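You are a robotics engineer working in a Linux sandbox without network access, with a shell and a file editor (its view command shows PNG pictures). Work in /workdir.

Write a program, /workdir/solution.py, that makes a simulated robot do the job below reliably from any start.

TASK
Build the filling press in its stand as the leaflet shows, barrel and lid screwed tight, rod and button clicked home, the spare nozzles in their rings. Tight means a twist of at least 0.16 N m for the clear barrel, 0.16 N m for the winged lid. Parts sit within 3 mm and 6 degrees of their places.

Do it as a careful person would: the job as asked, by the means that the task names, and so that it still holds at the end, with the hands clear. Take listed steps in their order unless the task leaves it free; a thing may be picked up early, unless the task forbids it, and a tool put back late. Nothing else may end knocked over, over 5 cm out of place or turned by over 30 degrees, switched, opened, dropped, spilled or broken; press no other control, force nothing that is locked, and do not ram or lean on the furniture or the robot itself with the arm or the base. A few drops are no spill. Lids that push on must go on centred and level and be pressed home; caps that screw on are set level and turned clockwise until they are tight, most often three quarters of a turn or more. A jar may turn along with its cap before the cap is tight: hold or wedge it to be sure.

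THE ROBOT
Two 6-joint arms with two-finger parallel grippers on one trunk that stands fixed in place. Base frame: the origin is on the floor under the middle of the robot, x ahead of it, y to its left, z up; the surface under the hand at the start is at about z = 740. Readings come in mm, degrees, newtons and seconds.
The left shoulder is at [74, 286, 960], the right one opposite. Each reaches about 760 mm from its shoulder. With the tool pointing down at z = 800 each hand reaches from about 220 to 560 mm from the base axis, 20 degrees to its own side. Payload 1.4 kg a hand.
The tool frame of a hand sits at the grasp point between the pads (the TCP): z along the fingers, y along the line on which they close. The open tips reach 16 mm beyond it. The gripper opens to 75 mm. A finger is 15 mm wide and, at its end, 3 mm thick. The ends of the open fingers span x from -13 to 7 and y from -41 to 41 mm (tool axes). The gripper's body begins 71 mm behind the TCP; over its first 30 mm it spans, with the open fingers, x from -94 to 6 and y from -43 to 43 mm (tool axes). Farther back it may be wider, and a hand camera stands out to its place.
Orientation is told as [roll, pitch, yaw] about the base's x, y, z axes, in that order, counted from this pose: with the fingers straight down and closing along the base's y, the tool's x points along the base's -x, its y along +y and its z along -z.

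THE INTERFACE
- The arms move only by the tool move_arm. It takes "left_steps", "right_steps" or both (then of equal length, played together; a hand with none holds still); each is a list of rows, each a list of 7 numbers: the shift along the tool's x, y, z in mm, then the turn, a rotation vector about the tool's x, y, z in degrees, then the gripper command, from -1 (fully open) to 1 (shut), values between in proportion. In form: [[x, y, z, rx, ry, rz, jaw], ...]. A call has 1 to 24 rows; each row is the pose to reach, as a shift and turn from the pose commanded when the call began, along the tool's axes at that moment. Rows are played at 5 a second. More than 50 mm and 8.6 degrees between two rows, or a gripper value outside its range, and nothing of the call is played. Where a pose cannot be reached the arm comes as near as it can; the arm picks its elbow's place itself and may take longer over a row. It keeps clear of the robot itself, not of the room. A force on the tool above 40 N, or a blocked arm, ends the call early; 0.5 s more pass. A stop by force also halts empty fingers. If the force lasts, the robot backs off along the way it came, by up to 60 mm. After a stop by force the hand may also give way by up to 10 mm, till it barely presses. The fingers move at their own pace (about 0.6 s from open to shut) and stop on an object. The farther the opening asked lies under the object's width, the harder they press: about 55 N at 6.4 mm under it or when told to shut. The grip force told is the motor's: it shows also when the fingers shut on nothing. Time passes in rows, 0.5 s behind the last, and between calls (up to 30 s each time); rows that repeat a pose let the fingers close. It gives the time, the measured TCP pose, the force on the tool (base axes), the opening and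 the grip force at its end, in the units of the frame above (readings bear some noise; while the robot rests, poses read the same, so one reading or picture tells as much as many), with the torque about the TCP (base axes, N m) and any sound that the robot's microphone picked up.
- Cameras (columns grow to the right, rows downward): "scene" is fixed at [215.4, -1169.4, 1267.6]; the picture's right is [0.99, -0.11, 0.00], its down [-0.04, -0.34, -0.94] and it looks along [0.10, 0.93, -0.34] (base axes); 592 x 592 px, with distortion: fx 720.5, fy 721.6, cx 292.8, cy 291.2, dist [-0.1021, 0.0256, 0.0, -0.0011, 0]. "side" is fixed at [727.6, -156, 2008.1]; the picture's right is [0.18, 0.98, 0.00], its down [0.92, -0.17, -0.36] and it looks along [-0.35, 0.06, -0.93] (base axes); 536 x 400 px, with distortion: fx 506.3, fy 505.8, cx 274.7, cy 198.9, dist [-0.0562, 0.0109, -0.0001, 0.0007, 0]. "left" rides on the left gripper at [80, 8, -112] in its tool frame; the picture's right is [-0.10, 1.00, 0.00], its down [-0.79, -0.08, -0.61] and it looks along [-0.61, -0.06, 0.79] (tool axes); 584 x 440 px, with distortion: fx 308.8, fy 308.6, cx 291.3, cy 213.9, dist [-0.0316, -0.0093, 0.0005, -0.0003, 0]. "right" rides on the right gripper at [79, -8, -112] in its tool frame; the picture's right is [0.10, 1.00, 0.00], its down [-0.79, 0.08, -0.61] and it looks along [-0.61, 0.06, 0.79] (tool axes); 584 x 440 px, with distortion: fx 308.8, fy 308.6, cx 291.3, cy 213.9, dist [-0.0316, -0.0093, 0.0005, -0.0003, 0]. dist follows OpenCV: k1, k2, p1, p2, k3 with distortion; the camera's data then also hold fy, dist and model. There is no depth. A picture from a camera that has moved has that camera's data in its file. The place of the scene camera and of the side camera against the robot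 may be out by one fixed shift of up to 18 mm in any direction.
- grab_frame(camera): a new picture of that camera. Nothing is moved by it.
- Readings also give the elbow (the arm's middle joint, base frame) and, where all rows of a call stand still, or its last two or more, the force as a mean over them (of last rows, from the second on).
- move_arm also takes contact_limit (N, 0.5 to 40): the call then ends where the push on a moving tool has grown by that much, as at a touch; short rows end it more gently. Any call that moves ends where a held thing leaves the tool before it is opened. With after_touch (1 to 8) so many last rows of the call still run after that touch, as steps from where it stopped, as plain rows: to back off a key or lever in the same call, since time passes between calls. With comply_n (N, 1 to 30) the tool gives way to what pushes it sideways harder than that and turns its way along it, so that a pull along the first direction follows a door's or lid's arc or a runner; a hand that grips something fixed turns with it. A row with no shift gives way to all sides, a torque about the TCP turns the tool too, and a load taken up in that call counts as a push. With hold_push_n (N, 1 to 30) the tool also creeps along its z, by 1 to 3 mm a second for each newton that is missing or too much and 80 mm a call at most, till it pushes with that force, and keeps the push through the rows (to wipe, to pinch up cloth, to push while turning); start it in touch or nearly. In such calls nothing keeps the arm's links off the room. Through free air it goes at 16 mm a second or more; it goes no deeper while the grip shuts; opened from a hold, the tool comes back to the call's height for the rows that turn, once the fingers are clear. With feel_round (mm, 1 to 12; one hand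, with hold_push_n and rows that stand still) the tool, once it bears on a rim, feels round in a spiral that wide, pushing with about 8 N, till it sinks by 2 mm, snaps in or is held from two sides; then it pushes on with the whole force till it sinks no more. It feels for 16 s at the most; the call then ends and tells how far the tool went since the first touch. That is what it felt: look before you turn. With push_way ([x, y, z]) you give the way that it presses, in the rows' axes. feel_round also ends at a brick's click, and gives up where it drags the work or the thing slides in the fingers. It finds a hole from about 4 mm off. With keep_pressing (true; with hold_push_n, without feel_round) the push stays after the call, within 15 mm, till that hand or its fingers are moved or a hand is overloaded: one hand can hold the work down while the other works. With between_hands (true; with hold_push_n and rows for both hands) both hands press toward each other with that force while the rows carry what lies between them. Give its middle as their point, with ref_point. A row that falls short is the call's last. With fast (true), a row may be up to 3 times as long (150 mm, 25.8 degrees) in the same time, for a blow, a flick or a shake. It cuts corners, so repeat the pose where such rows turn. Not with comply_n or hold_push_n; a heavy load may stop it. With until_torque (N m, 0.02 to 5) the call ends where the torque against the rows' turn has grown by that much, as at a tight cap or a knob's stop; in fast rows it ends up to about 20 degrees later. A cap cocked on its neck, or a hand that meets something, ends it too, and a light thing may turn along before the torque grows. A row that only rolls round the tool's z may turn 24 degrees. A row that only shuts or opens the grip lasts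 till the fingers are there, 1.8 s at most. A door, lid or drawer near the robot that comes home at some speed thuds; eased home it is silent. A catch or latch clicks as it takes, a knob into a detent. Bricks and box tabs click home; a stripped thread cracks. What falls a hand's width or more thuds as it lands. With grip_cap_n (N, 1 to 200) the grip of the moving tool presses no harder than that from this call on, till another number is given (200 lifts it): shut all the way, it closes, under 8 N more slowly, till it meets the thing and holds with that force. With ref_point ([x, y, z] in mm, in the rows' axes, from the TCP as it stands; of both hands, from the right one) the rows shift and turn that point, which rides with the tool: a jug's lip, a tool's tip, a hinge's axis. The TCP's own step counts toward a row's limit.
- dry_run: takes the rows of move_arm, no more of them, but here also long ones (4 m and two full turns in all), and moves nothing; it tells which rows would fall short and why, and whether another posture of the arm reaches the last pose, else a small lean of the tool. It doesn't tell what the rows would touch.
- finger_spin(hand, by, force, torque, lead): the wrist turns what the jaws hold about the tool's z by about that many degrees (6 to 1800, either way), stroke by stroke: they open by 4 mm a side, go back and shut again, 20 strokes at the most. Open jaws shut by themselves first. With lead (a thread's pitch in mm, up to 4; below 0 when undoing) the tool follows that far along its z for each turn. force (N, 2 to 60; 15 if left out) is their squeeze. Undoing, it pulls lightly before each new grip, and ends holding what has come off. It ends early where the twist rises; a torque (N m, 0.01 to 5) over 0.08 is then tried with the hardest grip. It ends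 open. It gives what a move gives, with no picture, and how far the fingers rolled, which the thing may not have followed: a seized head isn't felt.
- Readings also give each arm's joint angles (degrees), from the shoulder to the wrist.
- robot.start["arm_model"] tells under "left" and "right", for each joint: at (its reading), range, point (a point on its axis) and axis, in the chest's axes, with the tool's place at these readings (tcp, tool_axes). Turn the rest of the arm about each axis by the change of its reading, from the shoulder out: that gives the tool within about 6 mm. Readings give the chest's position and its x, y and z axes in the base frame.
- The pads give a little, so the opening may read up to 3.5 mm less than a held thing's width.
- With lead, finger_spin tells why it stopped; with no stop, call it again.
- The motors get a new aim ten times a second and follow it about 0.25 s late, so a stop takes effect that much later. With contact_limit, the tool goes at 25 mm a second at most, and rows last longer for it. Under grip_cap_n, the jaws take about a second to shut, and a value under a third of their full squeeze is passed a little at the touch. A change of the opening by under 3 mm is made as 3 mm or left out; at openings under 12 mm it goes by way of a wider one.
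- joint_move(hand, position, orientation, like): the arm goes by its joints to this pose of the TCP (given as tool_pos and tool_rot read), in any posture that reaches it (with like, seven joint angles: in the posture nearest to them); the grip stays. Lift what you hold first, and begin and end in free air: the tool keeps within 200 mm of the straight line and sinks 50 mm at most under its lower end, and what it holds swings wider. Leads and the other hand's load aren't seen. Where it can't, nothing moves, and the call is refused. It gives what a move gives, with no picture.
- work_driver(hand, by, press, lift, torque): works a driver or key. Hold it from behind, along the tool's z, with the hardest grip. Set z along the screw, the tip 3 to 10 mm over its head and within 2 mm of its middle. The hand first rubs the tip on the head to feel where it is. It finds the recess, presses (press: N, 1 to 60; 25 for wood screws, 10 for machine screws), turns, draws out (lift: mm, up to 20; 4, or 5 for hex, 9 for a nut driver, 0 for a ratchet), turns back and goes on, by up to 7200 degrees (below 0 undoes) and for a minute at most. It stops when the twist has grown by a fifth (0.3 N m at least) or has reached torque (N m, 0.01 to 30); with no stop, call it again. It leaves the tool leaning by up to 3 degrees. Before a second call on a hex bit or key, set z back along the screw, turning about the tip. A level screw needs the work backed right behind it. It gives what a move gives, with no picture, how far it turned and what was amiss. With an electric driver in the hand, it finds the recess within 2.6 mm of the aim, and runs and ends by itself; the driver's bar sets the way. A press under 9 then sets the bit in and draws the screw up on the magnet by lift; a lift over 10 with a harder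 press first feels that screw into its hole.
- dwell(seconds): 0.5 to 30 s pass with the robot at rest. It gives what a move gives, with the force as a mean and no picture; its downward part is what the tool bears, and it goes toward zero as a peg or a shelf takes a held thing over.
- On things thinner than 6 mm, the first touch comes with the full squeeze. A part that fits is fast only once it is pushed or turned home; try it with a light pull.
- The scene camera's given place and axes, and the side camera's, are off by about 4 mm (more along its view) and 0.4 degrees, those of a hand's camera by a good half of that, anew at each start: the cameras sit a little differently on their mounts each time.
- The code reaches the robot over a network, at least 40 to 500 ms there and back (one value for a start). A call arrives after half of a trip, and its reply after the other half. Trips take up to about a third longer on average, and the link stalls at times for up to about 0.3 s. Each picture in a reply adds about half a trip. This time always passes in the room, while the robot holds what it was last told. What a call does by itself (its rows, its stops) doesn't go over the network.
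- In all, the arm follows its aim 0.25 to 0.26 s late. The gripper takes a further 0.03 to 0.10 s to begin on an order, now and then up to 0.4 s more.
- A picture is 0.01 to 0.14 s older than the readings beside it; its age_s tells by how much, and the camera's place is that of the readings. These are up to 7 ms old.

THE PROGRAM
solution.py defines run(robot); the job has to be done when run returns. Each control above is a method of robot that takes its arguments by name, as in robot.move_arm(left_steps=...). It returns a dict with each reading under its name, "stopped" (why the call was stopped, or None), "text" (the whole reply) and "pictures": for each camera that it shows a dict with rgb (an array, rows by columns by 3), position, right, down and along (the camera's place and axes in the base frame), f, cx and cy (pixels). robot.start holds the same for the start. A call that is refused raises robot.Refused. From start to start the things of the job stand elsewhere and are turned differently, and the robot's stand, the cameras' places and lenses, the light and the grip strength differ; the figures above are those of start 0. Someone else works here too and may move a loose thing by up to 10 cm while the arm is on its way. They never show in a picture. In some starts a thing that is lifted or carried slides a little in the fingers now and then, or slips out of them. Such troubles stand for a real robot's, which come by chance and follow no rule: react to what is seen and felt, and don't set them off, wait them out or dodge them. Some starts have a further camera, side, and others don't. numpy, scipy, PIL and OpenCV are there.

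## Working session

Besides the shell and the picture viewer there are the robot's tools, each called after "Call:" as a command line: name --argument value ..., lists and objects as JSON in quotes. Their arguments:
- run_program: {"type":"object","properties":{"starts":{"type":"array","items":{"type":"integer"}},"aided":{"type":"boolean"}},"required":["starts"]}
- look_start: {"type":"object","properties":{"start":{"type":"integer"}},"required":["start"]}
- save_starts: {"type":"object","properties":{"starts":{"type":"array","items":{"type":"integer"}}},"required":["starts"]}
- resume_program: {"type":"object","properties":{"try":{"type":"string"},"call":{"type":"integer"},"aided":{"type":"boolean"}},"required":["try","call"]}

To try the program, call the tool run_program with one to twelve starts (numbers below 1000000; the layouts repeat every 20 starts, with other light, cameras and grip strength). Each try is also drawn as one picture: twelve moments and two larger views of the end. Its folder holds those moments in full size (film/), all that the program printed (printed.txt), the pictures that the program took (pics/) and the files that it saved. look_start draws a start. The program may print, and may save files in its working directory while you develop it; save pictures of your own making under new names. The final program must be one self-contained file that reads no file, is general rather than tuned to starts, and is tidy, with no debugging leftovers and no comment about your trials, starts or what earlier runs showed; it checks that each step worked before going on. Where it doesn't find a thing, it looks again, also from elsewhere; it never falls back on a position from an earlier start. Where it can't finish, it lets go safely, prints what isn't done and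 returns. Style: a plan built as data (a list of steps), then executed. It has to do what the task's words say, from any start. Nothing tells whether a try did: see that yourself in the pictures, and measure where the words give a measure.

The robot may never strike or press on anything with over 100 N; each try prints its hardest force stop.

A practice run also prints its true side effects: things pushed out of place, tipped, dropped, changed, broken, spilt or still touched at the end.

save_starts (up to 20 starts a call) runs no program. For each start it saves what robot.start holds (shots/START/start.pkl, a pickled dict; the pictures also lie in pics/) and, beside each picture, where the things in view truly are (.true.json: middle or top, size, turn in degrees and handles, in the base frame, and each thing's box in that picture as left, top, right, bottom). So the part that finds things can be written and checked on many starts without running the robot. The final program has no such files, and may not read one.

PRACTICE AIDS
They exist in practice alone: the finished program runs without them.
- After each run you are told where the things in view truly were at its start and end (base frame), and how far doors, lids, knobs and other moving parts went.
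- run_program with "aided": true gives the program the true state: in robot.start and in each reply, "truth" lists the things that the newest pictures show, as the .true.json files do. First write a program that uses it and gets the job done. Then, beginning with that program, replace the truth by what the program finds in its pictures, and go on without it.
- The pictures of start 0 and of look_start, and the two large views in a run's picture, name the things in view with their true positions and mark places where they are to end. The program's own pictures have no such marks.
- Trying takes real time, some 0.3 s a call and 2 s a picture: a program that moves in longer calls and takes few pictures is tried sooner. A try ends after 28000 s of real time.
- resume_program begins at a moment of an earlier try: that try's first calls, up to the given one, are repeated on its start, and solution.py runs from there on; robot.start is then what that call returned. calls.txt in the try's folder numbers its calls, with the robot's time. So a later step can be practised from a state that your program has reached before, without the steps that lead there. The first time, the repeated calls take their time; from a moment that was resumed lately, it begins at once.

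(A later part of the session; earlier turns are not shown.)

View /workdir/v/s.png

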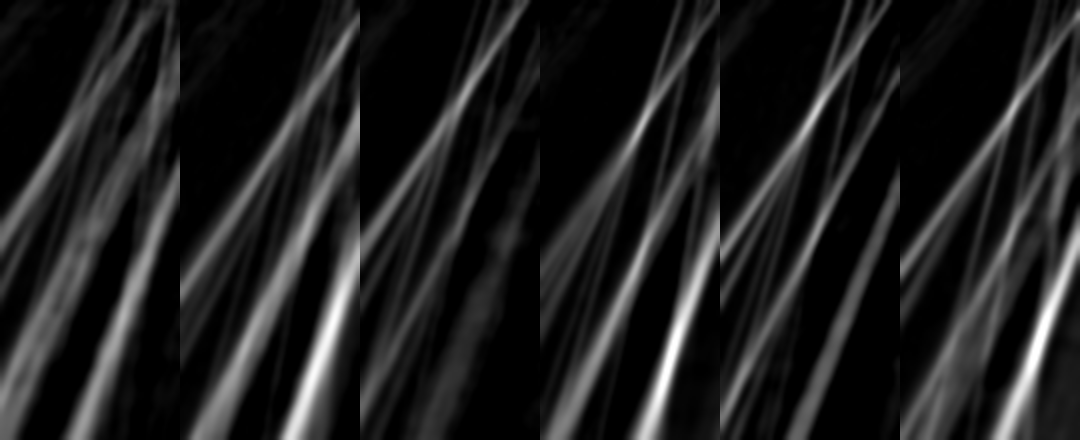

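```bash
cd /workdir && wc -l src/*.py x_*.py && cat mk.sh ed.py lg.sh && cat src/a_geometry.py src/b_shapes.py
```

```text
   192 src/a_geometry.py
   177 src/b_shapes.py
   169 src/c_views.py
    85 src/d_parts.py
   196 src/e_calibration.py
   130 src/f_arm.py
   265 src/g_space.py
   103 src/h_find.py
   182 src/i_scene.py
   465 src/j_job.py
    39 x_aided.py
    12 x_e1.py
    20 x_fric.py
    65 x_job.py
    28 x_resume.py
    16 x_run.py
    20 x_survey.py
  2164 total
#!/bin/bash
cat /workdir/src/[a-y]_*.py "$@" > /workdir/solution.py
def edit(p,*pairs):
    p='/workdir/'+p; s=open(p).read()
    for a,b in pairs:
        assert a in s,(p,a[:60]); s=s.replace(a,b)
    open(p,'w').write(s)
def between(p,a,b,new):
    p='/workdir/'+p; s=open(p).read(); i=s.index(a); j=s.index(b,i) if b else len(s); open(p,'w').write(s[:i]+new+s[j:])
#!/bin/bash
# lg.sh run from to
awk -v a=$2 -v b=$3 '$1+0>=a && $1+0<=b' runs/$1/log.txt | sed -e 's/array//g' -e 's/  */ /g' -e 's/\[ /[/g' -e 's/ \]/]/g' -e 's/\.0\([],]\)/\1/g' | cut -c1-${4:-150}
"""Builds the filling press in its stand with a two-armed robot.

The hands first photograph the table. From those pictures the program works out how far the
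arms truly are from their readings and where the parts lie. It then carries out PLAN: each part
is measured from close by, picked up, measured again in the fingers, set in its place and checked.
Lengths are in mm, angles in degrees, forces in N and torques in N m.
"""
import functools
import itertools
from dataclasses import dataclass, replace

import cv2
import numpy as np
from scipy.fft import fft2, ifft2
from scipy.linalg import block_diag
from scipy.sparse import coo_matrix
from scipy.sparse.csgraph import connected_components
from scipy.spatial import ConvexHull, distance_matrix
from scipy.spatial.transform import Rotation

TABLE = 740.0
X, Y, Z = np.eye(3)


# ---------------------------------------------------------------- geometry

def unit(v):
    v = np.asarray(v, float)
    return v / np.maximum(np.linalg.norm(v, axis=-1, keepdims=True), 1e-12)


def length(v):
    return float(np.linalg.norm(v))


def wrap(angle, period=360.0):
    return (angle + period / 2) % period - period / 2


def bearing(v):
    return float(np.degrees(np.arctan2(v[1], v[0])))


def angle_between(a, b):
    return float(np.degrees(np.arccos(np.clip(unit(a) @ unit(b), -1, 1))))


def rotation(vector):
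    return cv2.Rodrigues(np.radians(np.asarray(vector, float)))[0]


def rotation_vector(matrix):
    return Rotation.from_matrix(matrix).as_rotvec(degrees=True)


def turn_x(angle):
    return rotation(X * angle)


def turn_y(angle):
    return rotation(Y * angle)


def turn_z(angle):
    return rotation(Z * angle)


def turn_onto(a, b):
    """The smallest rotation that takes direction a to direction b."""
    return rotation(unit(np.cross(a, b)) * angle_between(a, b))


def cross_matrix(v):
    return np.cross(v[..., None, :], -np.eye(3))


class Pose:
    """A place and a set of axes; calling it takes points from its frame to its parent's."""

    def __init__(self, pos=(0, 0, 0), rot=np.eye(3)):
        self.pos, self.rot = np.array(pos, float), np.array(rot, float)

    def __call__(self, points):
        return np.asarray(points, float) @ self.rot.T + self.pos

    def __mul__(self, other):
        return Pose(self(other.pos), self.rot @ other.rot)

    @property
    def inverse(self):
        return Pose(-self.pos @ self.rot, self.rot.T)

    @property
    def axis(self):
        return self.rot[:, 2]

    @property
    def yaw(self):
        return bearing(self.rot[:, 0])

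    def shifted(self, shift):
        return Pose(self.pos + shift, self.rot)

    def moved(self, step):
        """Shifted by step[:3] and turned about its own origin by step[3:], in the parent's axes."""
        return Pose(self.pos + step[:3], rotation(step[3:]) @ self.rot)

    def step_to(self, other):
        return np.r_[other.pos - self.pos, rotation_vector(other.rot @ self.rot.T)]

    def turned_about(self, point, rot):
        return Pose(point + rot @ (self.pos - point), rot @ self.rot)


# ---------------------------------------------------------------- the arm

SIDES = {"left": 1, "right": -1}
TOOL_DOWN = np.diag([-1.0, 1.0, -1.0])
JOINT_MIN = np.array([-148, -88, 22, -88, 2, -118.0])
JOINT_MAX = np.array([173, 118, 175, 88, 178, 118.0])
JOINT_STIFFNESS = np.array([80, 80, 80, 10.5, 10.5, 10.5]) * np.pi / 180  # N m per degree
SHOULDER_OUT, UPPER_ARM, FOREARM, FOREARM_OFFSET, WRIST = 20.0, 264.0, 245.0, 60.0, 74.0
TCP_FROM_WRIST = np.array([44.2, 0, 166.3])
LINK_MASSES = np.array([1.2, 1.0, 0.45, 0.9])


def arm_base(side):
    return np.array([60.0, 300.0 * SIDES[side], 960.0])


def read_pose(reply, side):
    turn = Rotation.from_euler("xyz", reply[f"{side}_tool_rot"], degrees=True).as_matrix()
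    return Pose(reply[f"{side}_tool_pos"], turn @ TOOL_DOWN)


def tool_axes(heading, tilt):
    """Fingers closing level, tilted from straight down toward the heading, the camera behind them."""
    return turn_z(heading) @ turn_y(-tilt) @ TOOL_DOWN


def arm_chain(side, q):
    """The tool's pose, and a point and the direction of each joint's axis."""
    s = SIDES[side]
    rot = turn_z(-s * q[0])
    points, axes = [arm_base(side), arm_base(side) + rot[:, 0] * SHOULDER_OUT], [-s * Z]
    for angle, link in zip(q[1:4], ([0, 0, UPPER_ARM], [-FOREARM_OFFSET, 0, FOREARM], [0, 0, WRIST])):
        rot = rot @ turn_y(angle)
        axes.append(rot[:, 1])
        points.append(points[-1] + rot @ link)
    axes.append(-s * rot[:, 0])
    rot = rot @ turn_x(-s * (q[4] - 90)) @ turn_z(-s * q[5])
    axes.append(-s * rot[:, 2])
    points.append(points[-1])
    return Pose(points[-1] + rot @ TCP_FROM_WRIST, rot), np.array(points), np.array(axes)


def forward(side, q):
    return arm_chain(side, q)[0]


def inverse(side, tool):
    """The joint angles for a tool pose, or for a stack of them; beyond reach the elbow comes out straight."""
    s = SIDES[side]
    wx, wy, wz = np.moveaxis(tool.pos - tool.rot @ TCP_FROM_WRIST - arm_base(side), -1, 0)
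    swing = np.arctan2(wy, wx)
    (xx, xy, xz), (yx, yy, yz), (_, _, zz) = np.moveaxis(tool.rot, (-2, -1), (0, 1))
    cos, sin = np.cos(swing), np.sin(swing)
    pitch = np.arctan2(cos * xz + sin * yz, zz) % (2 * np.pi)
    out = np.hypot(wx, wy) - SHOULDER_OUT - WRIST * np.sin(pitch)
    up = wz - WRIST * np.cos(pitch)
    fore = np.hypot(FOREARM, FOREARM_OFFSET)
    bend = np.arccos(np.clip((out ** 2 + up ** 2 - UPPER_ARM ** 2 - fore ** 2) / (2 * UPPER_ARM * fore), -1, 1))
    shoulder = np.arctan2(out, up) - np.arctan2(fore * np.sin(bend), UPPER_ARM + fore * np.cos(bend))
    elbow = bend + np.arctan2(FOREARM_OFFSET, FOREARM)
    sideways = np.arcsin(np.clip(sin * xz - cos * yz, -1, 1))
    roll = np.arctan2(cos * yx - sin * xx, cos * yy - sin * xy)
    return np.degrees(np.stack([-s * swing, shoulder, elbow, pitch - shoulder - elbow, np.pi / 2 - s * sideways, -s * roll], -1))


def weight_torques(side, q):
    """What the arm's own weight loads each joint with."""
    tool, points, axes = arm_chain(side, q)
    centres = np.r_[(points[1:4] + points[2:5]) / 2, [points[4] + tool.axis * 50]]
    carried = np.arange(6)[:, None] <= [1, 2, 3, 5]
    arms = ((centres - points[:, None]) * (LINK_MASSES * carried)[..., None]).sum(1)
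    return (np.cross(arms, -9.81e-3 * Z) * axes).sum(1)


def joint_margins(q):
    return np.minimum(q - JOINT_MIN, JOINT_MAX - q)


# ---------------------------------------------------------------- shapes and their edges

EDGE_SPACING = 1.5


def line_points(a, b, spacing=EDGE_SPACING):
    """Points along a line, each with the line's direction."""
    count = max(1, int(length(b - a) / spacing))
    points = a + (b - a) * ((np.arange(count) + 0.5) / count)[:, None]
    return np.c_[points, np.tile(unit(b - a), (count, 1))]


def circle_points(radius, height, x=0.0):
    a = np.linspace(0, 2 * np.pi, max(12, int(2 * np.pi * radius / EDGE_SPACING)), endpoint=False) + 0.01
    return np.c_[x + radius * np.cos(a), radius * np.sin(a), np.full(len(a), height), -np.sin(a), np.cos(a), 0 * a]


class Lathe:
    """A solid turned about an upright axis; its profile of (radius, height) runs anticlockwise."""
    CELL = 0.1

    def __init__(self, profile, x=0.0):
        self.profile, self.centre = np.array(profile, float), X * x
        self.low = self.profile[:, 1].min() - 1
        cells = (self.profile - [0, self.low]) / self.CELL
        self.section = np.zeros(np.ceil(cells.max(0))[::-1].astype(int) + 10, np.uint8)
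        cv2.fillPoly(self.section, [np.round(cells * 16).astype(np.int32)], 1, shift=4)
        self.corners = np.array([turn_z(a) @ [r * 1.02, 0, h] for r, h in self.profile for a in range(0, 360, 30)]) + self.centre

    def contains(self, p):
        r = np.hypot(p[..., 0] - self.centre[0], p[..., 1]) / self.CELL + 0.5
        h = (p[..., 2] - self.low) / self.CELL + 0.5
        rows, columns = self.section.shape
        return self.section[np.clip(h, 0, rows - 1).astype(int), np.minimum(r, columns - 1).astype(int)] > 0

    def edges(self):
        return np.concatenate([circle_points(r, h, self.centre[0]) for r, h in self.profile if r > 0])

    def outline(self, eye):
        """The lines along which the rising walls turn away from the eye, each with its outward normal."""
        eye, lines = eye - self.centre, []
        for (r0, h0), (r1, h1) in zip(self.profile, np.roll(self.profile, -1, 0)):
            if h1 - h0 < 1 or min(r0, r1) <= 0:
                continue
            slope = (r1 - r0) / (h1 - h0)
            cosine = (r0 + slope * (eye[2] - h0)) / max(length(eye[:2]), 1e-6)
            if abs(cosine) < 1:
                for sign in (-1, 1):
                    out = turn_z(bearing(eye) + sign * np.degrees(np.arccos(cosine)))[:, 0]
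                    line = line_points(self.centre + out * r0 + Z * h0, self.centre + out * r1 + Z * h1)
                    lines.append(np.c_[line, np.tile(out, (len(line), 1))])
        return lines


class Tube(Lathe):
    """A clear tube, whose bore shows at the end that is nearer to the eye."""

    def __init__(self, radius, bore, height):
        super().__init__([(0, 0), (radius, 0), (radius, height), (0, height)])
        self.bore, self.height = bore, height

    def outline(self, eye):
        rim = circle_points(self.bore, self.height * (eye[2] > self.height / 2))
        return [*super().outline(eye), np.c_[rim, np.zeros((len(rim), 3))]]


class Hull:
    """A convex solid."""

    def __init__(self, corners):
        self.corners = np.array(corners, float)
        self.hull = ConvexHull(self.corners)
        self.planes = np.unique(self.hull.equations.round(5), axis=0)

    def contains(self, p):
        return self.distance(p) < 0

    def distance(self, p):
        return (p @ self.planes[:, :3].T + self.planes[:, 3]).max(-1)

    def edges(self):
        hull, lines = self.hull, []
        for i, neighbours in enumerate(hull.neighbors):
            for k, j in enumerate(neighbours):
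                if j > i and hull.equations[i, :3] @ hull.equations[j, :3] < 0.99:
                    lines.append(line_points(*self.corners[np.delete(hull.simplices[i], k)]))
        return np.concatenate(lines)

    def outline(self, eye):
        return []


def prism(outline, low, high):
    return Hull([(x, y, z) for x, y in outline for z in (low, high)])


def box(xs, ys, zs):
    return Hull(list(itertools.product(xs, ys, zs)))


def hexagon(across, x=0.0):
    """Two of its flats face along x."""
    return [turn_z(30 + 60 * k)[:2, 0] * across / np.sqrt(3) + [x, 0] for k in range(6)]


def cylinder(radius, low, high, x=0.0):
    return Lathe([(0, low), (radius, low), (radius, high), (0, high)], x)


class Shape:
    """Solids less holes, with painted marks; it tells which of its edges an eye can see."""
    SIGHT_STEPS = np.r_[0.4, np.arange(1, 16, 1.0), np.arange(16, 60, 2.0), np.arange(60, 130, 4.0)]

    def __init__(self, solids, holes=(), marks=(), clear=False):
        self.solids, self.holes, self.clear = solids, holes, clear
        edges = np.concatenate([s.edges() for s in (*solids, *holes)])
        across = unit(np.cross(edges[:, 3:], [0.37, 0.61, 0.7]))
        angles = np.radians(np.arange(7, 360, 15.0))[:, None, None]
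        around = np.cos(angles) * across + np.sin(angles) * np.cross(edges[:, 3:], across)
        inside = self.contains(edges[:, :3] + 0.7 * around)
        share = inside.mean(0)
        outward = -unit((around * inside[..., None]).sum(0))
        sharp = (share > 0.1) & (share < 0.9) & (abs(share - 0.5) > 0.08)
        painted = [np.c_[mark, np.tile(Z, (len(mark), 1))] for mark in marks]
        self.edges = np.concatenate([np.c_[edges, outward][sharp], *painted])
        self.corners = np.concatenate([solid.corners for solid in solids])
        self.low, self.high = self.edges[:, :3].min(0), self.edges[:, :3].max(0)
        self.centre, self.radius = (self.low + self.high) / 2, length(self.high - self.low) / 2

    def contains(self, p):
        inside = np.any([s.contains(p) for s in self.solids], 0)
        return inside & ~np.any([h.contains(p) for h in self.holes], 0) if self.holes else inside

    def hides(self, points, eye):
        """Which of the points, given in this shape's frame, it covers from the eye."""
        hidden = np.zeros(len(points), bool)
        if self.clear:
            return hidden
        way = unit(eye - points)
        with np.errstate(divide="ignore", invalid="ignore"):
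            a, b = (self.low - 1 - points) / way, (self.high + 1 - points) / way
        enter, leave = np.maximum(np.minimum(a, b).max(1), 0), np.maximum(a, b).min(1)
        crossing = np.nonzero(leave > enter)[0]
        if len(crossing):
            steps = self.SIGHT_STEPS[self.SIGHT_STEPS < (leave - enter)[crossing].max() + 4]
            samples = points[crossing, None] + way[crossing, None] * (enter[crossing, None] + steps)[..., None]
            hidden[crossing] = self.contains(samples).any(1)
        return hidden

    def visible_edges(self, pose, eye, blockers=()):
        """Rows of point and direction, in this shape's frame; blockers are pairs of shape and pose."""
        own_eye = pose.inverse(eye)
        edges = np.concatenate([self.edges] + [line for s in self.solids for line in s.outline(own_eye)])
        lifted = edges[:, :3] + 0.25 * edges[:, 6:]
        shown = ~self.hides(lifted, own_eye)
        for shape, place in blockers:
            shown[shown] = ~shape.hides((place.inverse * pose)(lifted[shown]), place.inverse(eye))
        return edges[shown, :6]


class Group:
    """Shapes that are fixed to one another, as pairs of shape and pose; none of them outweighs the others in a fit."""
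    MOST_EDGES = 400

    def __init__(self, members):
        self.members, self.centre = members, np.mean([place(shape.centre) for shape, place in members], 0)

    def visible_edges(self, pose, eye, blockers=()):
        rows = []
        for shape, place in self.members:
            others = [(s, pose * p) for s, p in self.members if p is not place]
            edges = shape.visible_edges(pose * place, eye, [*blockers, *others])
            edges = edges[::len(edges) // self.MOST_EDGES + 1]
            rows.append(np.c_[place(edges[:, :3]), edges[:, 3:] @ place.rot.T])
        return np.concatenate(rows)
```

```bash
cd /workdir && cat src/c_views.py src/d_parts.py
```

```text
# ---------------------------------------------------------------- pictures and fitting shapes to them

class View:
    """A hand camera's picture with the readings beside it; blockers are the shapes known to stand in its way."""

    def __init__(self, picture, side, q, camera, blockers):
        self.side, self.q, self.camera, self.blockers = side, q, camera, blockers
        self.jitter = np.zeros(6)  # what the joints were off in this picture alone
        self.rgb = np.ascontiguousarray(picture["rgb"])
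        self.size = np.array(self.rgb.shape[1::-1])
        self.focal = np.array([picture["f"], picture.get("fy", picture["f"])], float)
        self.middle = np.array([picture["cx"], picture["cy"]], float)
        self.lens = np.array(picture.get("dist", np.zeros(5)), float)
        self.tone = cv2.GaussianBlur(self.rgb.astype(np.float32), (0, 0), 0.7)
        gx, gy = (cv2.Sobel(self.tone, cv2.CV_32F, *d, scale=1 / 8) for d in ((1, 0), (0, 1)))
        xx, yy, xy = (gx * gx).sum(2), (gy * gy).sum(2), (gx * gy).sum(2)
        light = cv2.GaussianBlur(self.tone.mean(2), (0, 0), 4) + 60
        self.grain = light * max(float(np.percentile(np.sqrt(xx + yy) / light, 35)), 0.003)
        self.lines = cv2.GaussianBlur(np.dstack([xx - yy, 2 * xy]) / (xx + yy + (4 * self.grain) ** 2)[..., None], (0, 0), 0.8)

    def move_to(self, camera):
        """Takes a better estimate of where the camera was."""
        self.blockers = [(shape, camera * self.camera.inverse * pose) for shape, pose in self.blockers]
        self.camera = camera

    def uncovered(self):
        """A mask of the pixels that the hand does not cover."""
        mask = np.ones(self.rgb.shape[:2], np.uint8)
        for shape, pose in self.blockers:
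            for solid in shape.solids:
                cv2.fillConvexPoly(mask, cv2.convexHull(self.project(pose(solid.corners)).astype(np.int32)), 0)
        mask[int(self.size[1] * 0.7):] = 0
        return cv2.erode(mask, np.ones((13, 13)))

    def project(self, points):
        """Pixels of points in the base frame; those behind the camera land far outside the picture."""
        p = self.camera.inverse(points)
        depth = np.maximum(p[..., 2], 1e-3)
        x, y = p[..., 0] / depth, p[..., 1] / depth
        k1, k2, p1, p2, k3 = self.lens
        r2 = np.minimum(x * x + y * y, 2.0)
        gain = 1 + r2 * (k1 + r2 * (k2 + r2 * k3))
        xc, yc = np.clip(x, -2, 2), np.clip(y, -2, 2)
        bent = np.stack([x * gain + 2 * p1 * xc * yc + p2 * (r2 + 2 * xc * xc),
                         y * gain + 2 * p2 * xc * yc + p1 * (r2 + 2 * yc * yc)], -1)
        return np.clip(bent * self.focal + self.middle, -1e4, 1e4)

    def straightened(self, pixels):
        """Pixels as the slopes of their rays in the camera's frame."""
        matrix = np.array([[self.focal[0], 0, self.middle[0]], [0, self.focal[1], self.middle[1]], [0, 0, 1]])
        return cv2.undistortPoints(np.array(pixels, float).reshape(-1, 1, 2), matrix, self.lens).reshape(-1, 2)

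    def rays(self, pixels):
        slopes = self.straightened(pixels)
        return unit(np.c_[slopes, np.ones(len(slopes))]) @ self.camera.rot.T

    def shows(self, pixels, border=2):
        return ((pixels >= border) & (pixels <= self.size - 1 - border)).all(-1)

    def sample(self, image, pixels):
        """Values of the image at an array of pixels (rows by columns by 2)."""
        return cv2.remap(image, pixels.astype(np.float32), None, cv2.INTER_LINEAR, borderMode=cv2.BORDER_REPLICATE)

    def trace(self, edges, pose):
        """Where edges lie in the picture, and their normals there."""
        pixels = self.project(pose(edges[:, :3]))
        along = unit(self.project(pose(edges[:, :3] + 0.2 * edges[:, 3:])) - pixels)
        return pixels, along[:, ::-1] * [1, -1]

    def contrast(self, pixels, normals, offsets):
        """How sharply the colour changes along each normal at each offset, in units of the grain."""
        points = pixels[:, None] + normals[:, None] * offsets[None, :, None]
        across, along = 0.75 * normals[:, None], normals[:, None, ::-1] * [1, -1]
        change = sum(self.sample(self.tone, points + across + k * along) -
                     self.sample(self.tone, points - across + k * along) for k in (-1.2, 0, 1.2))
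        return np.linalg.norm(change, axis=2) / (4.5 * self.sample(self.grain, pixels[:, None]))

    def nearest_edges(self, pixels, normals, reach):
        """The offset of the likeliest edge along each normal, and a weight that is 0 where there is none."""
        offsets = np.arange(-np.ceil(reach) - 1, np.ceil(reach) + 1.01, 0.5)
        strength = self.contrast(pixels, normals, offsets)
        left, mid, right = strength[:, :-2], strength[:, 1:-1], strength[:, 2:]
        merit = np.where((mid >= left) & (mid > right) & (mid > 1.8), mid / (mid + 6), 0)
        best = (merit * np.exp(-(offsets[1:-1] / reach) ** 2)).argmax(1)
        rows = np.arange(len(best))
        a, b, c = left[rows, best], mid[rows, best], right[rows, best]
        offset = offsets[1:-1][best] + 0.25 * np.clip((c - a) / np.maximum(2 * b - a - c, 1e-6), -1, 1)
        return offset, np.minimum(merit[rows, best] * 2, 1)


@dataclass
class Fit:
    pose: Pose
    match: float = 0.0       # share of the visible edges that were found in the pictures
    count: int = 0           # number of visible edge points
    information: np.ndarray = None  # inverse covariance of the pose, from the pictures alone


def shown_edges(shape, pose, view, blockers=()):
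    edges = shape.visible_edges(pose, view.camera.pos, [*(b for b in view.blockers if b[0] is not shape), *blockers])
    return edges[view.shows(view.project(pose(edges[:, :3])), 3)]


def shift_scores(shape, pose, view, shifts, blockers=(), most=200):
    """For each shift of the shape, how well its edges line up with those of the picture (up to 1)."""
    edges = shown_edges(shape, pose, view, blockers)
    if len(edges) < 8:
        return np.zeros(len(shifts))
    edges = edges[np.linspace(0, len(edges) - 1, min(most, len(edges))).astype(int)]
    nx, ny = view.trace(edges, pose)[1].T
    lines = view.sample(view.lines, view.project(pose(edges[:, :3]) + shifts[:, None]))
    return (lines[..., 0] * (nx * nx - ny * ny) + lines[..., 1] * 2 * nx * ny).mean(1)


def grid(radius, step):
    """Points of a level square grid within the radius."""
    steps = np.arange(-np.floor(radius / step), np.floor(radius / step) + 1) * step
    points = np.stack(np.meshgrid(steps, steps, [0]), -1).reshape(-1, 3)
    return points[np.linalg.norm(points, axis=1) <= radius + step / 2]


def fit_shape(shape, pose, views, leeway, axes=np.eye(3), blockers=(), reach=4.0):
    """Moves the shape onto the edges in the views.

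    leeway tells how far it may lie from the pose along and about the given axes.
    """
    prior, frame = pose, block_diag(axes, axes)
    stiffness = frame @ np.diag(1 / np.square(leeway)) @ frame.T
    fit, shown = Fit(pose), []
    for k, radius in enumerate(np.r_[np.geomspace(reach, 1.5, 5), 1.5, 1.5]):
        if k in (0, 3):
            shown = [(view, shown_edges(shape, pose, view, blockers)) for view in views]
            shown = [(view, edges) for view, edges in shown if len(edges) >= 8]
        if not shown:
            return Fit(pose)
        normal, slope, found = stiffness.copy(), stiffness @ pose.step_to(prior), []
        for view, edges in shown:
            pixels, normals = view.trace(edges, pose)
            offset, weight = view.nearest_edges(pixels, normals, radius)
            found.append((weight > 0) & (abs(offset) < 1.0))
            points = pose(edges[:, :3])
            pull = np.stack([((view.project(points + 0.1 * axis) - pixels) * normals).sum(1) * 10 for axis in (X, Y, Z)], 1)
            rows = np.c_[pull, np.radians(np.cross(points - pose.pos, pull))]
            weight = weight / (1 + (offset / (0.4 * radius)) ** 2) / max(1.0, len(edges) / 200)
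            normal += rows.T @ (rows * weight[:, None])
            slope += rows.T @ (offset * weight)
        pose = pose.moved(np.linalg.solve(normal, slope))
        found = np.concatenate(found)
        fit = Fit(pose, float(found.mean()), len(found), normal - stiffness)
    return fit


def search_shape(shape, poses, view, leeway, axes=np.eye(3), blockers=()):
    """Slides each of the poses across the picture by up to three times the leeway, and fits the one that lines up best."""
    spread = axes @ np.diag(np.square(leeway[:3])) @ axes.T
    sight = poses[0](shape.centre) - view.camera.pos
    across = np.linalg.svd(sight[None])[2][1:]
    slides = grid(3 * max(leeway[:3]), 1.2 * length(sight) / view.focal[0])[:, :2]
    shifts = slides @ np.linalg.solve(across @ spread @ across.T, across @ spread)
    unlikely = (shifts @ np.linalg.inv(spread) * shifts).sum(1) / 9
    shifts, unlikely = shifts[unlikely <= 1], unlikely[unlikely <= 1]
    best, score = poses[0], -np.inf
    for pose in poses:
        scores = shift_scores(shape, pose, view, shifts, blockers) - 0.06 * unlikely
        if scores.max() > score:
            best, score = pose.shifted(shifts[scores.argmax()]), scores.max()
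    return fit_shape(shape, best, [view], leeway, axes, blockers, reach=2.5)


# ---------------------------------------------------------------- the gripper

def finger_shape(sign):
    """One finger, a little oversize, with its pad at y = 0."""
    sections = [(15.5, -5.5, 0, 3.5), (-8, -22, 0, 7.5), (-55, -55, 2.5, 25), (-72, -60, 2.5, 25)]
    corners = [[(x, sign * y, z) for x in (far, 8) for y in (inner, outer)] for z, far, inner, outer in sections]
    return Shape([Hull(a + b) for a, b in zip(corners, corners[1:])])


FINGERS = {sign: finger_shape(sign) for sign in (-1, 1)}
PALM = Shape([box((-94, 9), (-48, 48), (-100, -58))])


def gripper_shapes(tool, width):
    return [(PALM, tool)] + [(FINGERS[sign], tool * Pose(Y * sign * width / 2)) for sign in FINGERS]


# ---------------------------------------------------------------- the kit; each shape stands on z = 0

POCKET_X, POCKET_FLOOR, RING_XS = -51.0, 44.0, {"green nozzle": 8.0, "pink nozzle": 50.0}
STAND = Shape(
    [box((-89.7, 89.7), (-44.7, 44.7), (3, 17)), box((POCKET_X - 34, POCKET_X + 34), (-34, 34), (16, POCKET_FLOOR)),
     prism(hexagon(58.5, POCKET_X), 43, 50), box((-15, 73), (-20, 20), (16, POCKET_FLOOR))],
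    [prism(hexagon(51.2, POCKET_X), POCKET_FLOOR, 50.01), cylinder(13.8, 17, POCKET_FLOOR + 0.01, POCKET_X),
     *[cylinder(10.2, 17, POCKET_FLOOR + 0.01, x) for x in RING_XS.values()]],
    [circle_points(17.9, POCKET_FLOOR, x) for x in RING_XS.values()])
ROD_HOLE = np.array([66.0, 0, 4])
BLOCK = Shape([box((-88, 88), (-25, 25), (0, 4)), box((-88, 88), (-20, 20), (3, 32))],
              [cylinder(7.3, 4, 32.01, ROD_HOLE[0]), *[cylinder(10, 4, 32.01, x) for x in (-66, -22, 22)]])
NOZZLE = Shape([Lathe([(0, 0), (4, 0), (10.2, 24), (13.3, 24), (13.3, 38), (8.4, 38), (8.4, 24), (0, 24)])])
RING = Shape([prism(hexagon(50), 0, 15)], [cylinder(21, 3, 15.01), cylinder(10.3, -0.01, 3.01)])
BARREL = Shape([Tube(20.15, 17.3, 100)], clear=True)
PISTON = Shape([Lathe([(0, 0), (15.8, 0), (16.8, 1), (16.8, 10.3), (15.3, 11.5), (9, 11.5), (9, 22.7), (6.2, 22.7), (6.2, 11.5), (0, 11.5)])])
ROD = Shape([Lathe([(0, 0), (6, 0), (6, 98), (3.9, 98), (3.9, 108), (0, 108)])])
LID = Shape([Lathe([(21, 0), (24.6, 0), (24.6, 15), (11, 15), (11, 23), (6.7, 23), (6.7, 12), (21, 12)]),
             *[prism([(s * x, y) for x, w in ((22, 8), (41, 8), (44.5, 6.5), (46, 3)) for y in (-w, w)], 9.5, 15) for s in (-1, 1)]])
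BUTTON = Shape([Lathe([(0, 0), (8.5, 0), (8.5, 14), (17, 14), (17, 23), (9, 24.5), (0, 25)])])


@dataclass(frozen=True)
class Hold:
    """A place on a part where the fingers can close."""
    width: float
    fingertips: float                        # the height on the part down to which they reach
    spins: tuple = tuple(range(0, 360, 15))  # the headings on the part along which the hand may lie
    effort: float = 0.0
    from_below: bool = False                 # whether the hand comes from the part's lower end
    rise: float = 0.0                        # the least way up that gets the fingers clear of the part


@dataclass(eq=False)
class Thing:
    name: str
    shape: Shape
    colour: tuple             # its shares of red, green and blue
    leans: tuple = (0,)       # the leans of its axis at which it can rest on the table, the usual one first
    period: int = 0           # the least turn about its axis after which it looks the same; 0 if it is round
    holds: tuple = ()
    force: float = 25.0       # of the grip
    stands_well: bool = True
    lies_well: bool = False
    pose: Pose = None         # None while it is held or not found
    top_known: bool = True    # whether the pose has the right one of two like ends for its top


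def kit():
    wood, orange, grey = (0.43, 0.36, 0.21), (0.57, 0.29, 0.14), (0.35, 0.36, 0.29)
    nozzles = {"green": (0.24, 0.52, 0.24), "pink": (0.47, 0.26, 0.27), "yellow": (0.49, 0.42, 0.09)}
    across_wings = tuple(a + b for a in (0, 180) for b in range(-30, 31, 15))
    barrel_middle = Hold(40.8, 50, effort=0.3, rise=60)
    barrel_holds = (Hold(40.8, 70), barrel_middle, Hold(40.8, 30, from_below=True), replace(barrel_middle, from_below=True))
    nozzle_holds = (Hold(26.6, 26.5), Hold(26.6, 34.5, from_below=True))
    things = [Thing("stand", STAND, wood, period=360),
              Thing("block", BLOCK, wood, period=180),
              Thing("ring", RING, orange, (0, 180), 60, (Hold(50, 7.5, tuple(range(30, 360, 60))),), 35),
              Thing("lid", LID, orange, (0, 180), 180, (Hold(49.2, 2.5, across_wings), Hold(22, 16.5, effort=4)), 200),
              Thing("button", BUTTON, orange, (0, 180, 59), 0, (Hold(34, 12),), 200),
              Thing("piston", PISTON, grey, (0, 180, 123), 0, (Hold(18, 13),)),
              Thing("barrel", BARREL, grey, (90, 0), 0, barrel_holds, 35, lies_well=True),
              *[Thing(f"{name} nozzle", NOZZLE, colour, (0, 69, 180), 0, nozzle_holds, stands_well=False, lies_well=True)
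                for name, colour in nozzles.items()],
              Thing("rod", ROD, grey, (90, 0), 0, (Hold(12, 80),), 200, stands_well=False, lies_well=True)]
    return {thing.name: thing for thing in things}
```

```bash
cd /workdir && cat src/e_calibration.py src/f_arm.py
```

```text
# ---------------------------------------------------------------- where the arms truly are

def features(view):
    """Rays (as slopes) and descriptors of the distinct points that the gripper does not cover."""
    sift = cv2.SIFT_create(1200, contrastThreshold=0.02, enable_precise_upscale=True)
    points, codes = sift.detectAndCompute(cv2.cvtColor(view.rgb, cv2.COLOR_RGB2GRAY), view.uncovered())
    if len(points) < 10:
        return np.zeros((0, 2)), np.zeros((0, 128))
    return view.straightened([p.pt for p in points]), np.sqrt(codes / codes.sum(1, keepdims=True))


def matching_features(first, second, first_features, second_features):
    """Pairs of feature numbers that show the same point in both views."""
    (slopes1, codes1), (slopes2, codes2) = first_features, second_features
    if min(len(codes1), len(codes2)) == 0:
        return []
    apart = np.sqrt(np.maximum(2 - 2 * codes1 @ codes2.T, 0))
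    nearest = apart.argmin(1)
    clear = apart.min(1) < 0.75 * np.partition(apart, 1, axis=1)[:, 1]
    a = np.nonzero(clear & (apart.argmin(0)[nearest] == np.arange(len(nearest))))[0]
    b = nearest[a]
    rays1, rays2 = (unit(np.c_[s, np.ones(len(s))]) @ v.camera.rot.T for s, v in ((slopes1[a], first), (slopes2[b], second)))
    plausible = abs((unit(np.cross(rays1, first.camera.pos - second.camera.pos)) * rays2).sum(1)) < 0.25
    a, b = a[plausible], b[plausible]
    if len(a) < 12:
        return []
    agree = cv2.findEssentialMat(slopes1[a], slopes2[b], np.eye(3), cv2.USAC_MAGSAC, 0.999, 1 / first.focal[0])[1]
    if agree is None or agree.sum() < 12:
        return []
    return list(zip(a[agree.ravel() > 0], b[agree.ravel() > 0]))


def feature_tracks(views):
    """Points seen in three views or more: for each sighting the view's number, the point's and the ray's slopes."""
    found = [features(view) for view in views]
    owner = np.concatenate([np.full(len(f[0]), i) for i, f in enumerate(found)])
    starts = np.searchsorted(owner, np.arange(len(views)))
    links = np.array([(starts[i] + a, starts[j] + b) for i, j in itertools.combinations(range(len(views)), 2)
                      for a, b in matching_features(views[i], views[j], found[i], found[j])], int).reshape(-1, 2)
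    track = connected_components(coo_matrix((np.ones(len(links)), links.T), (len(owner),) * 2), directed=False)[1]
    sizes = np.bincount(track)
    different = np.bincount(np.unique(np.c_[track, owner], axis=0)[:, 0])
    kept = ((sizes >= 3) & (sizes == different))[track]
    return owner[kept], np.unique(track[kept], return_inverse=True)[1], np.concatenate([f[0] for f in found])[kept]


def summed(values, index, count):
    total = np.zeros((count, *values.shape[1:]))
    np.add.at(total, index, values)
    return total


@dataclass
class Landmark:
    """A thing at rest on the table, and how it was seen: view, pose in the camera's frame, information."""
    pose: Pose
    sightings: list


class Calibration:
    """For each arm: six joint offsets, the sag of four joints per N m, the camera's shift and turn on its mount."""
    USUAL = np.r_[np.zeros(6), 0.045, 0.04, 0.45, 0.85, np.zeros(6)]
    LEEWAY = np.r_[1, 1, 1, 3, 3, 3, 0.03, 0.06, 0.2, 0.4, 2.5, 2.5, 2.5, 0.25, 0.25, 0.25]
    JITTER = 0.08
    ON_TABLE = np.array([50, 50, 0.4, 0.2, 0.2, 20])

    def __init__(self, start):
        self.mounts, self.landmarks = {}, []
        for side in SIDES:
            picture = start["pictures"][side]
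            axes = Rotation.from_matrix(np.array([picture["right"], picture["down"], picture["along"]]).T).as_matrix()
            self.mounts[side] = read_pose(start, side).inverse * Pose(picture["position"], axes)
        self.values = self.prior = np.tile(self.USUAL, 2)
        self.information = np.diag(np.tile(self.LEEWAY, 2) ** -2)

    def span(self, side):
        first = list(SIDES).index(side) * len(self.USUAL)
        return slice(first, first + len(self.USUAL))

    def sag(self, side):
        return np.r_[0, self.values[self.span(side)][6:10], 0]

    def joint_error(self, side, q):
        return self.values[self.span(side)][:6] + self.sag(side) * weight_torques(side, q)

    def tool(self, side, q):
        return forward(side, q + self.joint_error(side, q))

    def mount(self, side):
        return self.mounts[side].moved(self.values[self.span(side)][10:])

    def reading_for(self, side, tool):
        """The joint readings at which the tool truly has this pose."""
        q = true = inverse(side, tool)
        for _ in range(3):
            q = true - self.joint_error(side, q)
        return q

    def camera(self, side, q, jitter=0.0):
        """The camera's pose and how it changes with the joints and with the calibration's values."""
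        tool, points, axes = arm_chain(side, q + self.joint_error(side, q) + jitter)
        camera = tool * self.mount(side)
        by_joint = np.r_[np.radians(np.cross(axes, camera.pos - points)).T, axes.T]
        by_value = np.zeros((6, len(self.values)))
        by_value[:, self.span(side)] = np.c_[by_joint, (by_joint * weight_torques(side, q))[:, 1:5], block_diag(tool.rot, tool.rot)]
        return camera, by_joint, by_value

    def update(self, views):
        for view in views:
            view.move_to(self.camera(view.side, view.q, view.jitter)[0])

    def adjust_to_pictures(self, views):
        """Bundle adjustment on points that several views share. Gives those of the points that are well fixed."""
        seen_in, point, slopes = feature_tracks(views)
        if len(point) == 0:
            return np.zeros((0, 3))
        count, points_count, size, focal = len(views), point.max() + 1, len(self.values), views[0].focal[0]
        jitter, points = np.zeros((count, 6)), None
        stiffness = block_diag(self.information, np.eye(6 * count) / self.JITTER ** 2)
        for tolerance in np.r_[np.geomspace(40, 0.6, 11), 0.6, 0.6]:
            cameras, by_joint, by_value = zip(*[self.camera(v.side, v.q, j) for v, j in zip(views, jitter)])
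            eyes, axes = np.array([c.pos for c in cameras])[seen_in], np.array([c.rot for c in cameras])[seen_in]
            if points is None or tolerance > 5:
                rays = unit(np.einsum("nij,nj->ni", axes, np.c_[slopes, np.ones(len(slopes))]))
                across = np.eye(3) - rays[:, :, None] * rays[:, None] * 0.9999
                pulls = np.einsum("nij,nj->ni", across, eyes + 500 * rays)
                points = np.linalg.solve(summed(across, point, points_count), summed(pulls, point, points_count)[..., None])[..., 0]
            sight = points[point] - eyes
            local = np.einsum("nji,nj->ni", axes, sight)
            depth = np.maximum(local[:, 2:], 80)
            miss = (local[:, :2] / depth - slopes) * focal
            error = np.linalg.norm(miss, axis=1)
            weight = (local[:, 2] > 80) / (0.4 * np.sqrt(1 + (error / tolerance) ** 2))
            lens = np.concatenate([np.broadcast_to(np.eye(2), (len(depth), 2, 2)), -(local[:, :2] / depth)[..., None]], 2)
            by_point = lens @ axes.transpose(0, 2, 1) * (focal * weight / depth[:, 0])[:, None, None]
            by_camera = np.concatenate([-by_point, np.radians(by_point @ cross_matrix(sight))], 2)
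            miss = (miss * weight[:, None])[..., None]
            point_rows, camera_rows = by_point.transpose(0, 2, 1), by_camera.transpose(0, 2, 1)
            point_inverse = np.linalg.inv(summed(point_rows @ by_point, point, points_count) + 1e-5 * np.eye(3))
            point_slope = summed(point_rows @ miss, point, points_count)
            coupling = np.zeros((count, 6, points_count, 3))
            coupling[seen_in, :, point] = camera_rows @ by_point
            coupling = coupling.reshape(6 * count, points_count, 3)
            reduced = (coupling.transpose(1, 0, 2) @ point_inverse).transpose(1, 0, 2).reshape(6 * count, -1)
            coupling = coupling.reshape(6 * count, -1)
            normal = block_diag(*summed(camera_rows @ by_camera, seen_in, count)) - reduced @ coupling.T
            slope = summed(camera_rows @ miss, seen_in, count).ravel() - reduced @ point_slope.ravel()
            chain = np.c_[np.concatenate(by_value), block_diag(*by_joint)]
            normal = chain.T @ normal @ chain + stiffness
            step = -np.linalg.solve(normal, chain.T @ slope + stiffness @ np.r_[self.values - self.prior, jitter.ravel()])
            self.values, jitter = self.values + step[:size], jitter + step[size:].reshape(-1, 6)
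            points = points - (point_inverse @ (point_slope + (coupling.T @ (chain @ step)).reshape(-1, 3, 1)))[..., 0]
        self.prior, self.information = self.values, np.linalg.inv(np.linalg.inv(normal)[:size, :size])
        for view, own in zip(views, jitter):
            view.jitter = own
        self.update(views)
        agreeing = np.bincount(point, error < 1)
        return points[(agreeing >= 3) & (agreeing == np.bincount(point)) & (np.trace(point_inverse, axis1=1, axis2=2) < 6 ** 2)]

    def add_landmark(self, shape, rest, seen, views):
        """Notes how each of the views shows a thing that truly has the pose rest and seems to have the pose seen."""
        fits = [fit_shape(shape, seen, [view], (3, 3, 3, 0.5, 0.5, 2), reach=3) for view in views]
        sightings = [(view.side, view.q, view.camera.inverse * fit.pose, fit.information)
                     for view, fit in zip(views, fits) if fit.match > 0.6 and fit.count > 40]
        self.landmarks.append(Landmark(rest, sightings))
        return self.landmarks[-1]

    def adjust_to_landmarks(self):
        size = len(self.values)
        poses = [mark.pose for mark in self.landmarks]
        stiffness = block_diag(self.information, *[np.diag(self.ON_TABLE ** -2.0)] * len(poses))
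        for tolerance in (100, 30, 12, 12):
            away = np.concatenate([self.values - self.prior] + [m.pose.step_to(p) for m, p in zip(self.landmarks, poses)])
            normal, slope = stiffness.copy(), stiffness @ away
            for k, mark in enumerate(self.landmarks):
                for side, q, relative, information in mark.sightings:
                    camera, by_joint, by_value = self.camera(side, q)
                    seen, lever = camera * relative, np.eye(6)
                    lever[:3, 3:] = -np.radians(cross_matrix(seen.pos - camera.pos))
                    shaken, depth = lever @ by_joint * self.JITTER, np.r_[seen.pos - camera.pos, 0, 0, 0] * 0.004
                    noise = shaken @ shaken.T + np.outer(depth, depth) + np.diag([0.05, 0.05, 0.05, 0.1, 0.1, 0.1])
                    weight = information @ np.linalg.inv(np.eye(6) + noise @ information)
                    miss = poses[k].step_to(seen)
                    weight /= 1 + miss @ weight @ miss / tolerance
                    rows = np.zeros((6, len(slope)))
                    rows[:, :size], rows[:, size + 6 * k:size + 6 * k + 6] = lever @ by_value, -np.eye(6)
                    normal += rows.T @ weight @ rows
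                    slope += rows.T @ weight @ miss
            step = -np.linalg.solve(normal, slope)
            self.values = self.values + step[:size]
            poses = [pose.moved(own) for pose, own in zip(poses, step[size:].reshape(-1, 6))]
        for mark, pose in zip(self.landmarks, poses):
            shift = mark.pose.step_to(pose)
            mark.pose = mark.pose.moved(shift * [1, 1, 0, 0, 0, 1])


# ---------------------------------------------------------------- moving an arm

OPEN = 75.0
PARKED = {side: inverse(side, Pose([270, 450 * s, 1000], tool_axes(0, 0))) for side, s in SIDES.items()}


class Trouble(Exception):
    """A step did not go as it should."""


class Arm:
    """One arm. Its aims are joint angles in the terms of its readings; its poses are the true ones."""
    LEAD = np.array([0.1, 0.45, 0.35, 0.2, 0.2, 0.2])  # how far friction keeps a moving joint behind its aim
    FRICTION = np.array([0.15, 0.45, 0.55, 0.3, 0.2, 0.25])  # the spread of that lag at rest
    ROW_TURN, ROWS = 6.0, 24

    def __init__(self, robot, side, calibration):
        self.robot, self.side, self.calibration = robot, side, calibration
        self.opening, self.load, self.heard = OPEN, None, ""
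        self.note(robot.start)
        self.aim = self.q

    def note(self, reply):
        self.q = inverse(self.side, read_pose(reply, self.side))
        self.width = reply[f"{self.side}_grip_width"]
        self.heard += str(reply.get("heard") or "")
        self.reply = reply

    @property
    def tool(self):
        return self.calibration.tool(self.side, self.q)

    @property
    def parked(self):
        return length(self.q - PARKED[self.side]) < 5

    @property
    def holding(self):
        return self.load is not None and abs(self.width - self.load.hold.width + 1) < 4

    @property
    def clicked(self):
        return "snap" in self.heard or "click" in self.heard

    def reading_for(self, tool):
        return self.calibration.reading_for(self.side, tool)

    def take_aim(self):
        """Makes the robot's commanded pose known again; the hand must be in free air."""
        tool = forward(self.side, self.aim)
        turn = Rotation.from_matrix(tool.rot @ TOOL_DOWN).as_euler("xyz", degrees=True)
        self.note(self.robot.joint_move(hand=self.side, position=tool.pos.tolist(), orientation=turn.tolist(),
                                        like=np.insert(self.aim, 2, 0).tolist()))

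    def between(self, first, last, pace):
        """Joint angles on the way from first to last, at most pace mm of the tool's way apart."""
        tools = [forward(self.side, q) for q in np.linspace(first, last, 5)]
        steps = np.array([a.step_to(b) for a, b in zip(tools, tools[1:])]).reshape(-1, 2, 3)
        count = int(np.ceil(4 * (np.linalg.norm(steps, axis=2) / [pace, self.ROW_TURN]).max()))
        return list(np.linspace(first, last, max(count, 1) + 1)[1:])

    def play(self, aims, pace=35.0, **options):
        aims = [q for first, last in zip([self.aim, *aims], aims) for q in self.between(first, last, pace)]
        for part in np.array_split(aims, np.ceil(len(aims) / self.ROWS)):
            origin = forward(self.side, self.aim).inverse
            steps = [origin * forward(self.side, q) for q in part]
            rows = [[*step.pos, *rotation_vector(step.rot), 1 - 2 * self.opening / OPEN] for step in steps]
            reply = self.robot.move_arm(**{f"{self.side}_steps": np.array(rows).tolist()}, **options)
            self.note(reply)
            fault = reply["stopped"] or ("out of reach" in reply["text"] and "out of reach")
            self.aim = self.q if fault else part[-1]
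            if fault:
                raise Trouble(f"the {self.side} arm did not get there: {fault}")

    def move_to(self, tool, pace=12.0):
        """Goes straight to the pose, aiming past it by as much as friction holds the joints back."""
        start, goal = self.tool, self.reading_for(tool)
        step = start.step_to(tool)
        count = int(max(length(step[:3]) / pace, length(step[3:]) / 4)) + 1
        lead = self.LEAD * np.clip((goal - self.q) / 0.15, -1, 1)
        self.play([self.reading_for(start.moved(step * k / count)) + lead for k in range(1, count + 1)] + [goal + lead])

    def settle_at(self, tool, tolerance=1.0):
        for _ in range(3):
            self.move_to(tool)
            if length(self.tool.pos - tool.pos) < tolerance:
                break

    def torque_map(self, q, point):
        """The matrix that gives the joint torques for a force at the point and a torque."""
        _, points, axes = arm_chain(self.side, q + self.calibration.joint_error(self.side, q))
        return np.c_[np.cross(axes, point - points) / 1000, axes]

    def pressing_aim(self, tool, point, force):
        """The aim at which the soft joints make the tool, held at this pose, exert the force at the point."""
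        q = self.reading_for(tool)
        return q + (1 / JOINT_STIFFNESS + self.calibration.sag(self.side)) * (self.torque_map(q, point)[:, :3] @ force)

    def exerted(self, point, expected=np.zeros(3)):
        """The likeliest force at the point, and torque about it, that explain the joints' lag behind their aims."""
        torques = self.torque_map(self.q, point)
        expected, spread = np.r_[expected, 0, 0, 0], np.diag(np.square([2, 2, 3, 0.15, 0.15, 1]))
        friction = np.diag(np.square(self.FRICTION * JOINT_STIFFNESS))
        surplus = JOINT_STIFFNESS * (self.aim - self.q) - torques @ expected
        return expected + spread @ torques.T @ np.linalg.solve(torques @ spread @ torques.T + friction, surplus)

    def loaded_tool(self):
        """The tool's pose while it presses on something."""
        bent = self.calibration.sag(self.side) * JOINT_STIFFNESS * (self.aim - self.q)
        return self.calibration.tool(self.side, self.q - bent)

    def open_to(self, opening):
        self.opening = min(opening, OPEN)
        for _ in range(3):
            self.play([self.aim] * 2)
            if self.width > self.opening - 4:
                break

    def grip(self, force):
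        self.opening = 0.0
        self.play([self.aim] * 3, grip_cap_n=force)

    def look(self):
        self.note(self.robot.dwell(seconds=0.5))
        picture = self.robot.grab_frame(camera=self.side)["pictures"][self.side]
        camera = self.calibration.camera(self.side, self.q)[0]
        held = [(self.load.thing.shape, self.tool * self.load.pose)] if self.load else []
        return View(picture, self.side, self.q, camera, gripper_shapes(self.tool, self.width) + held)
```

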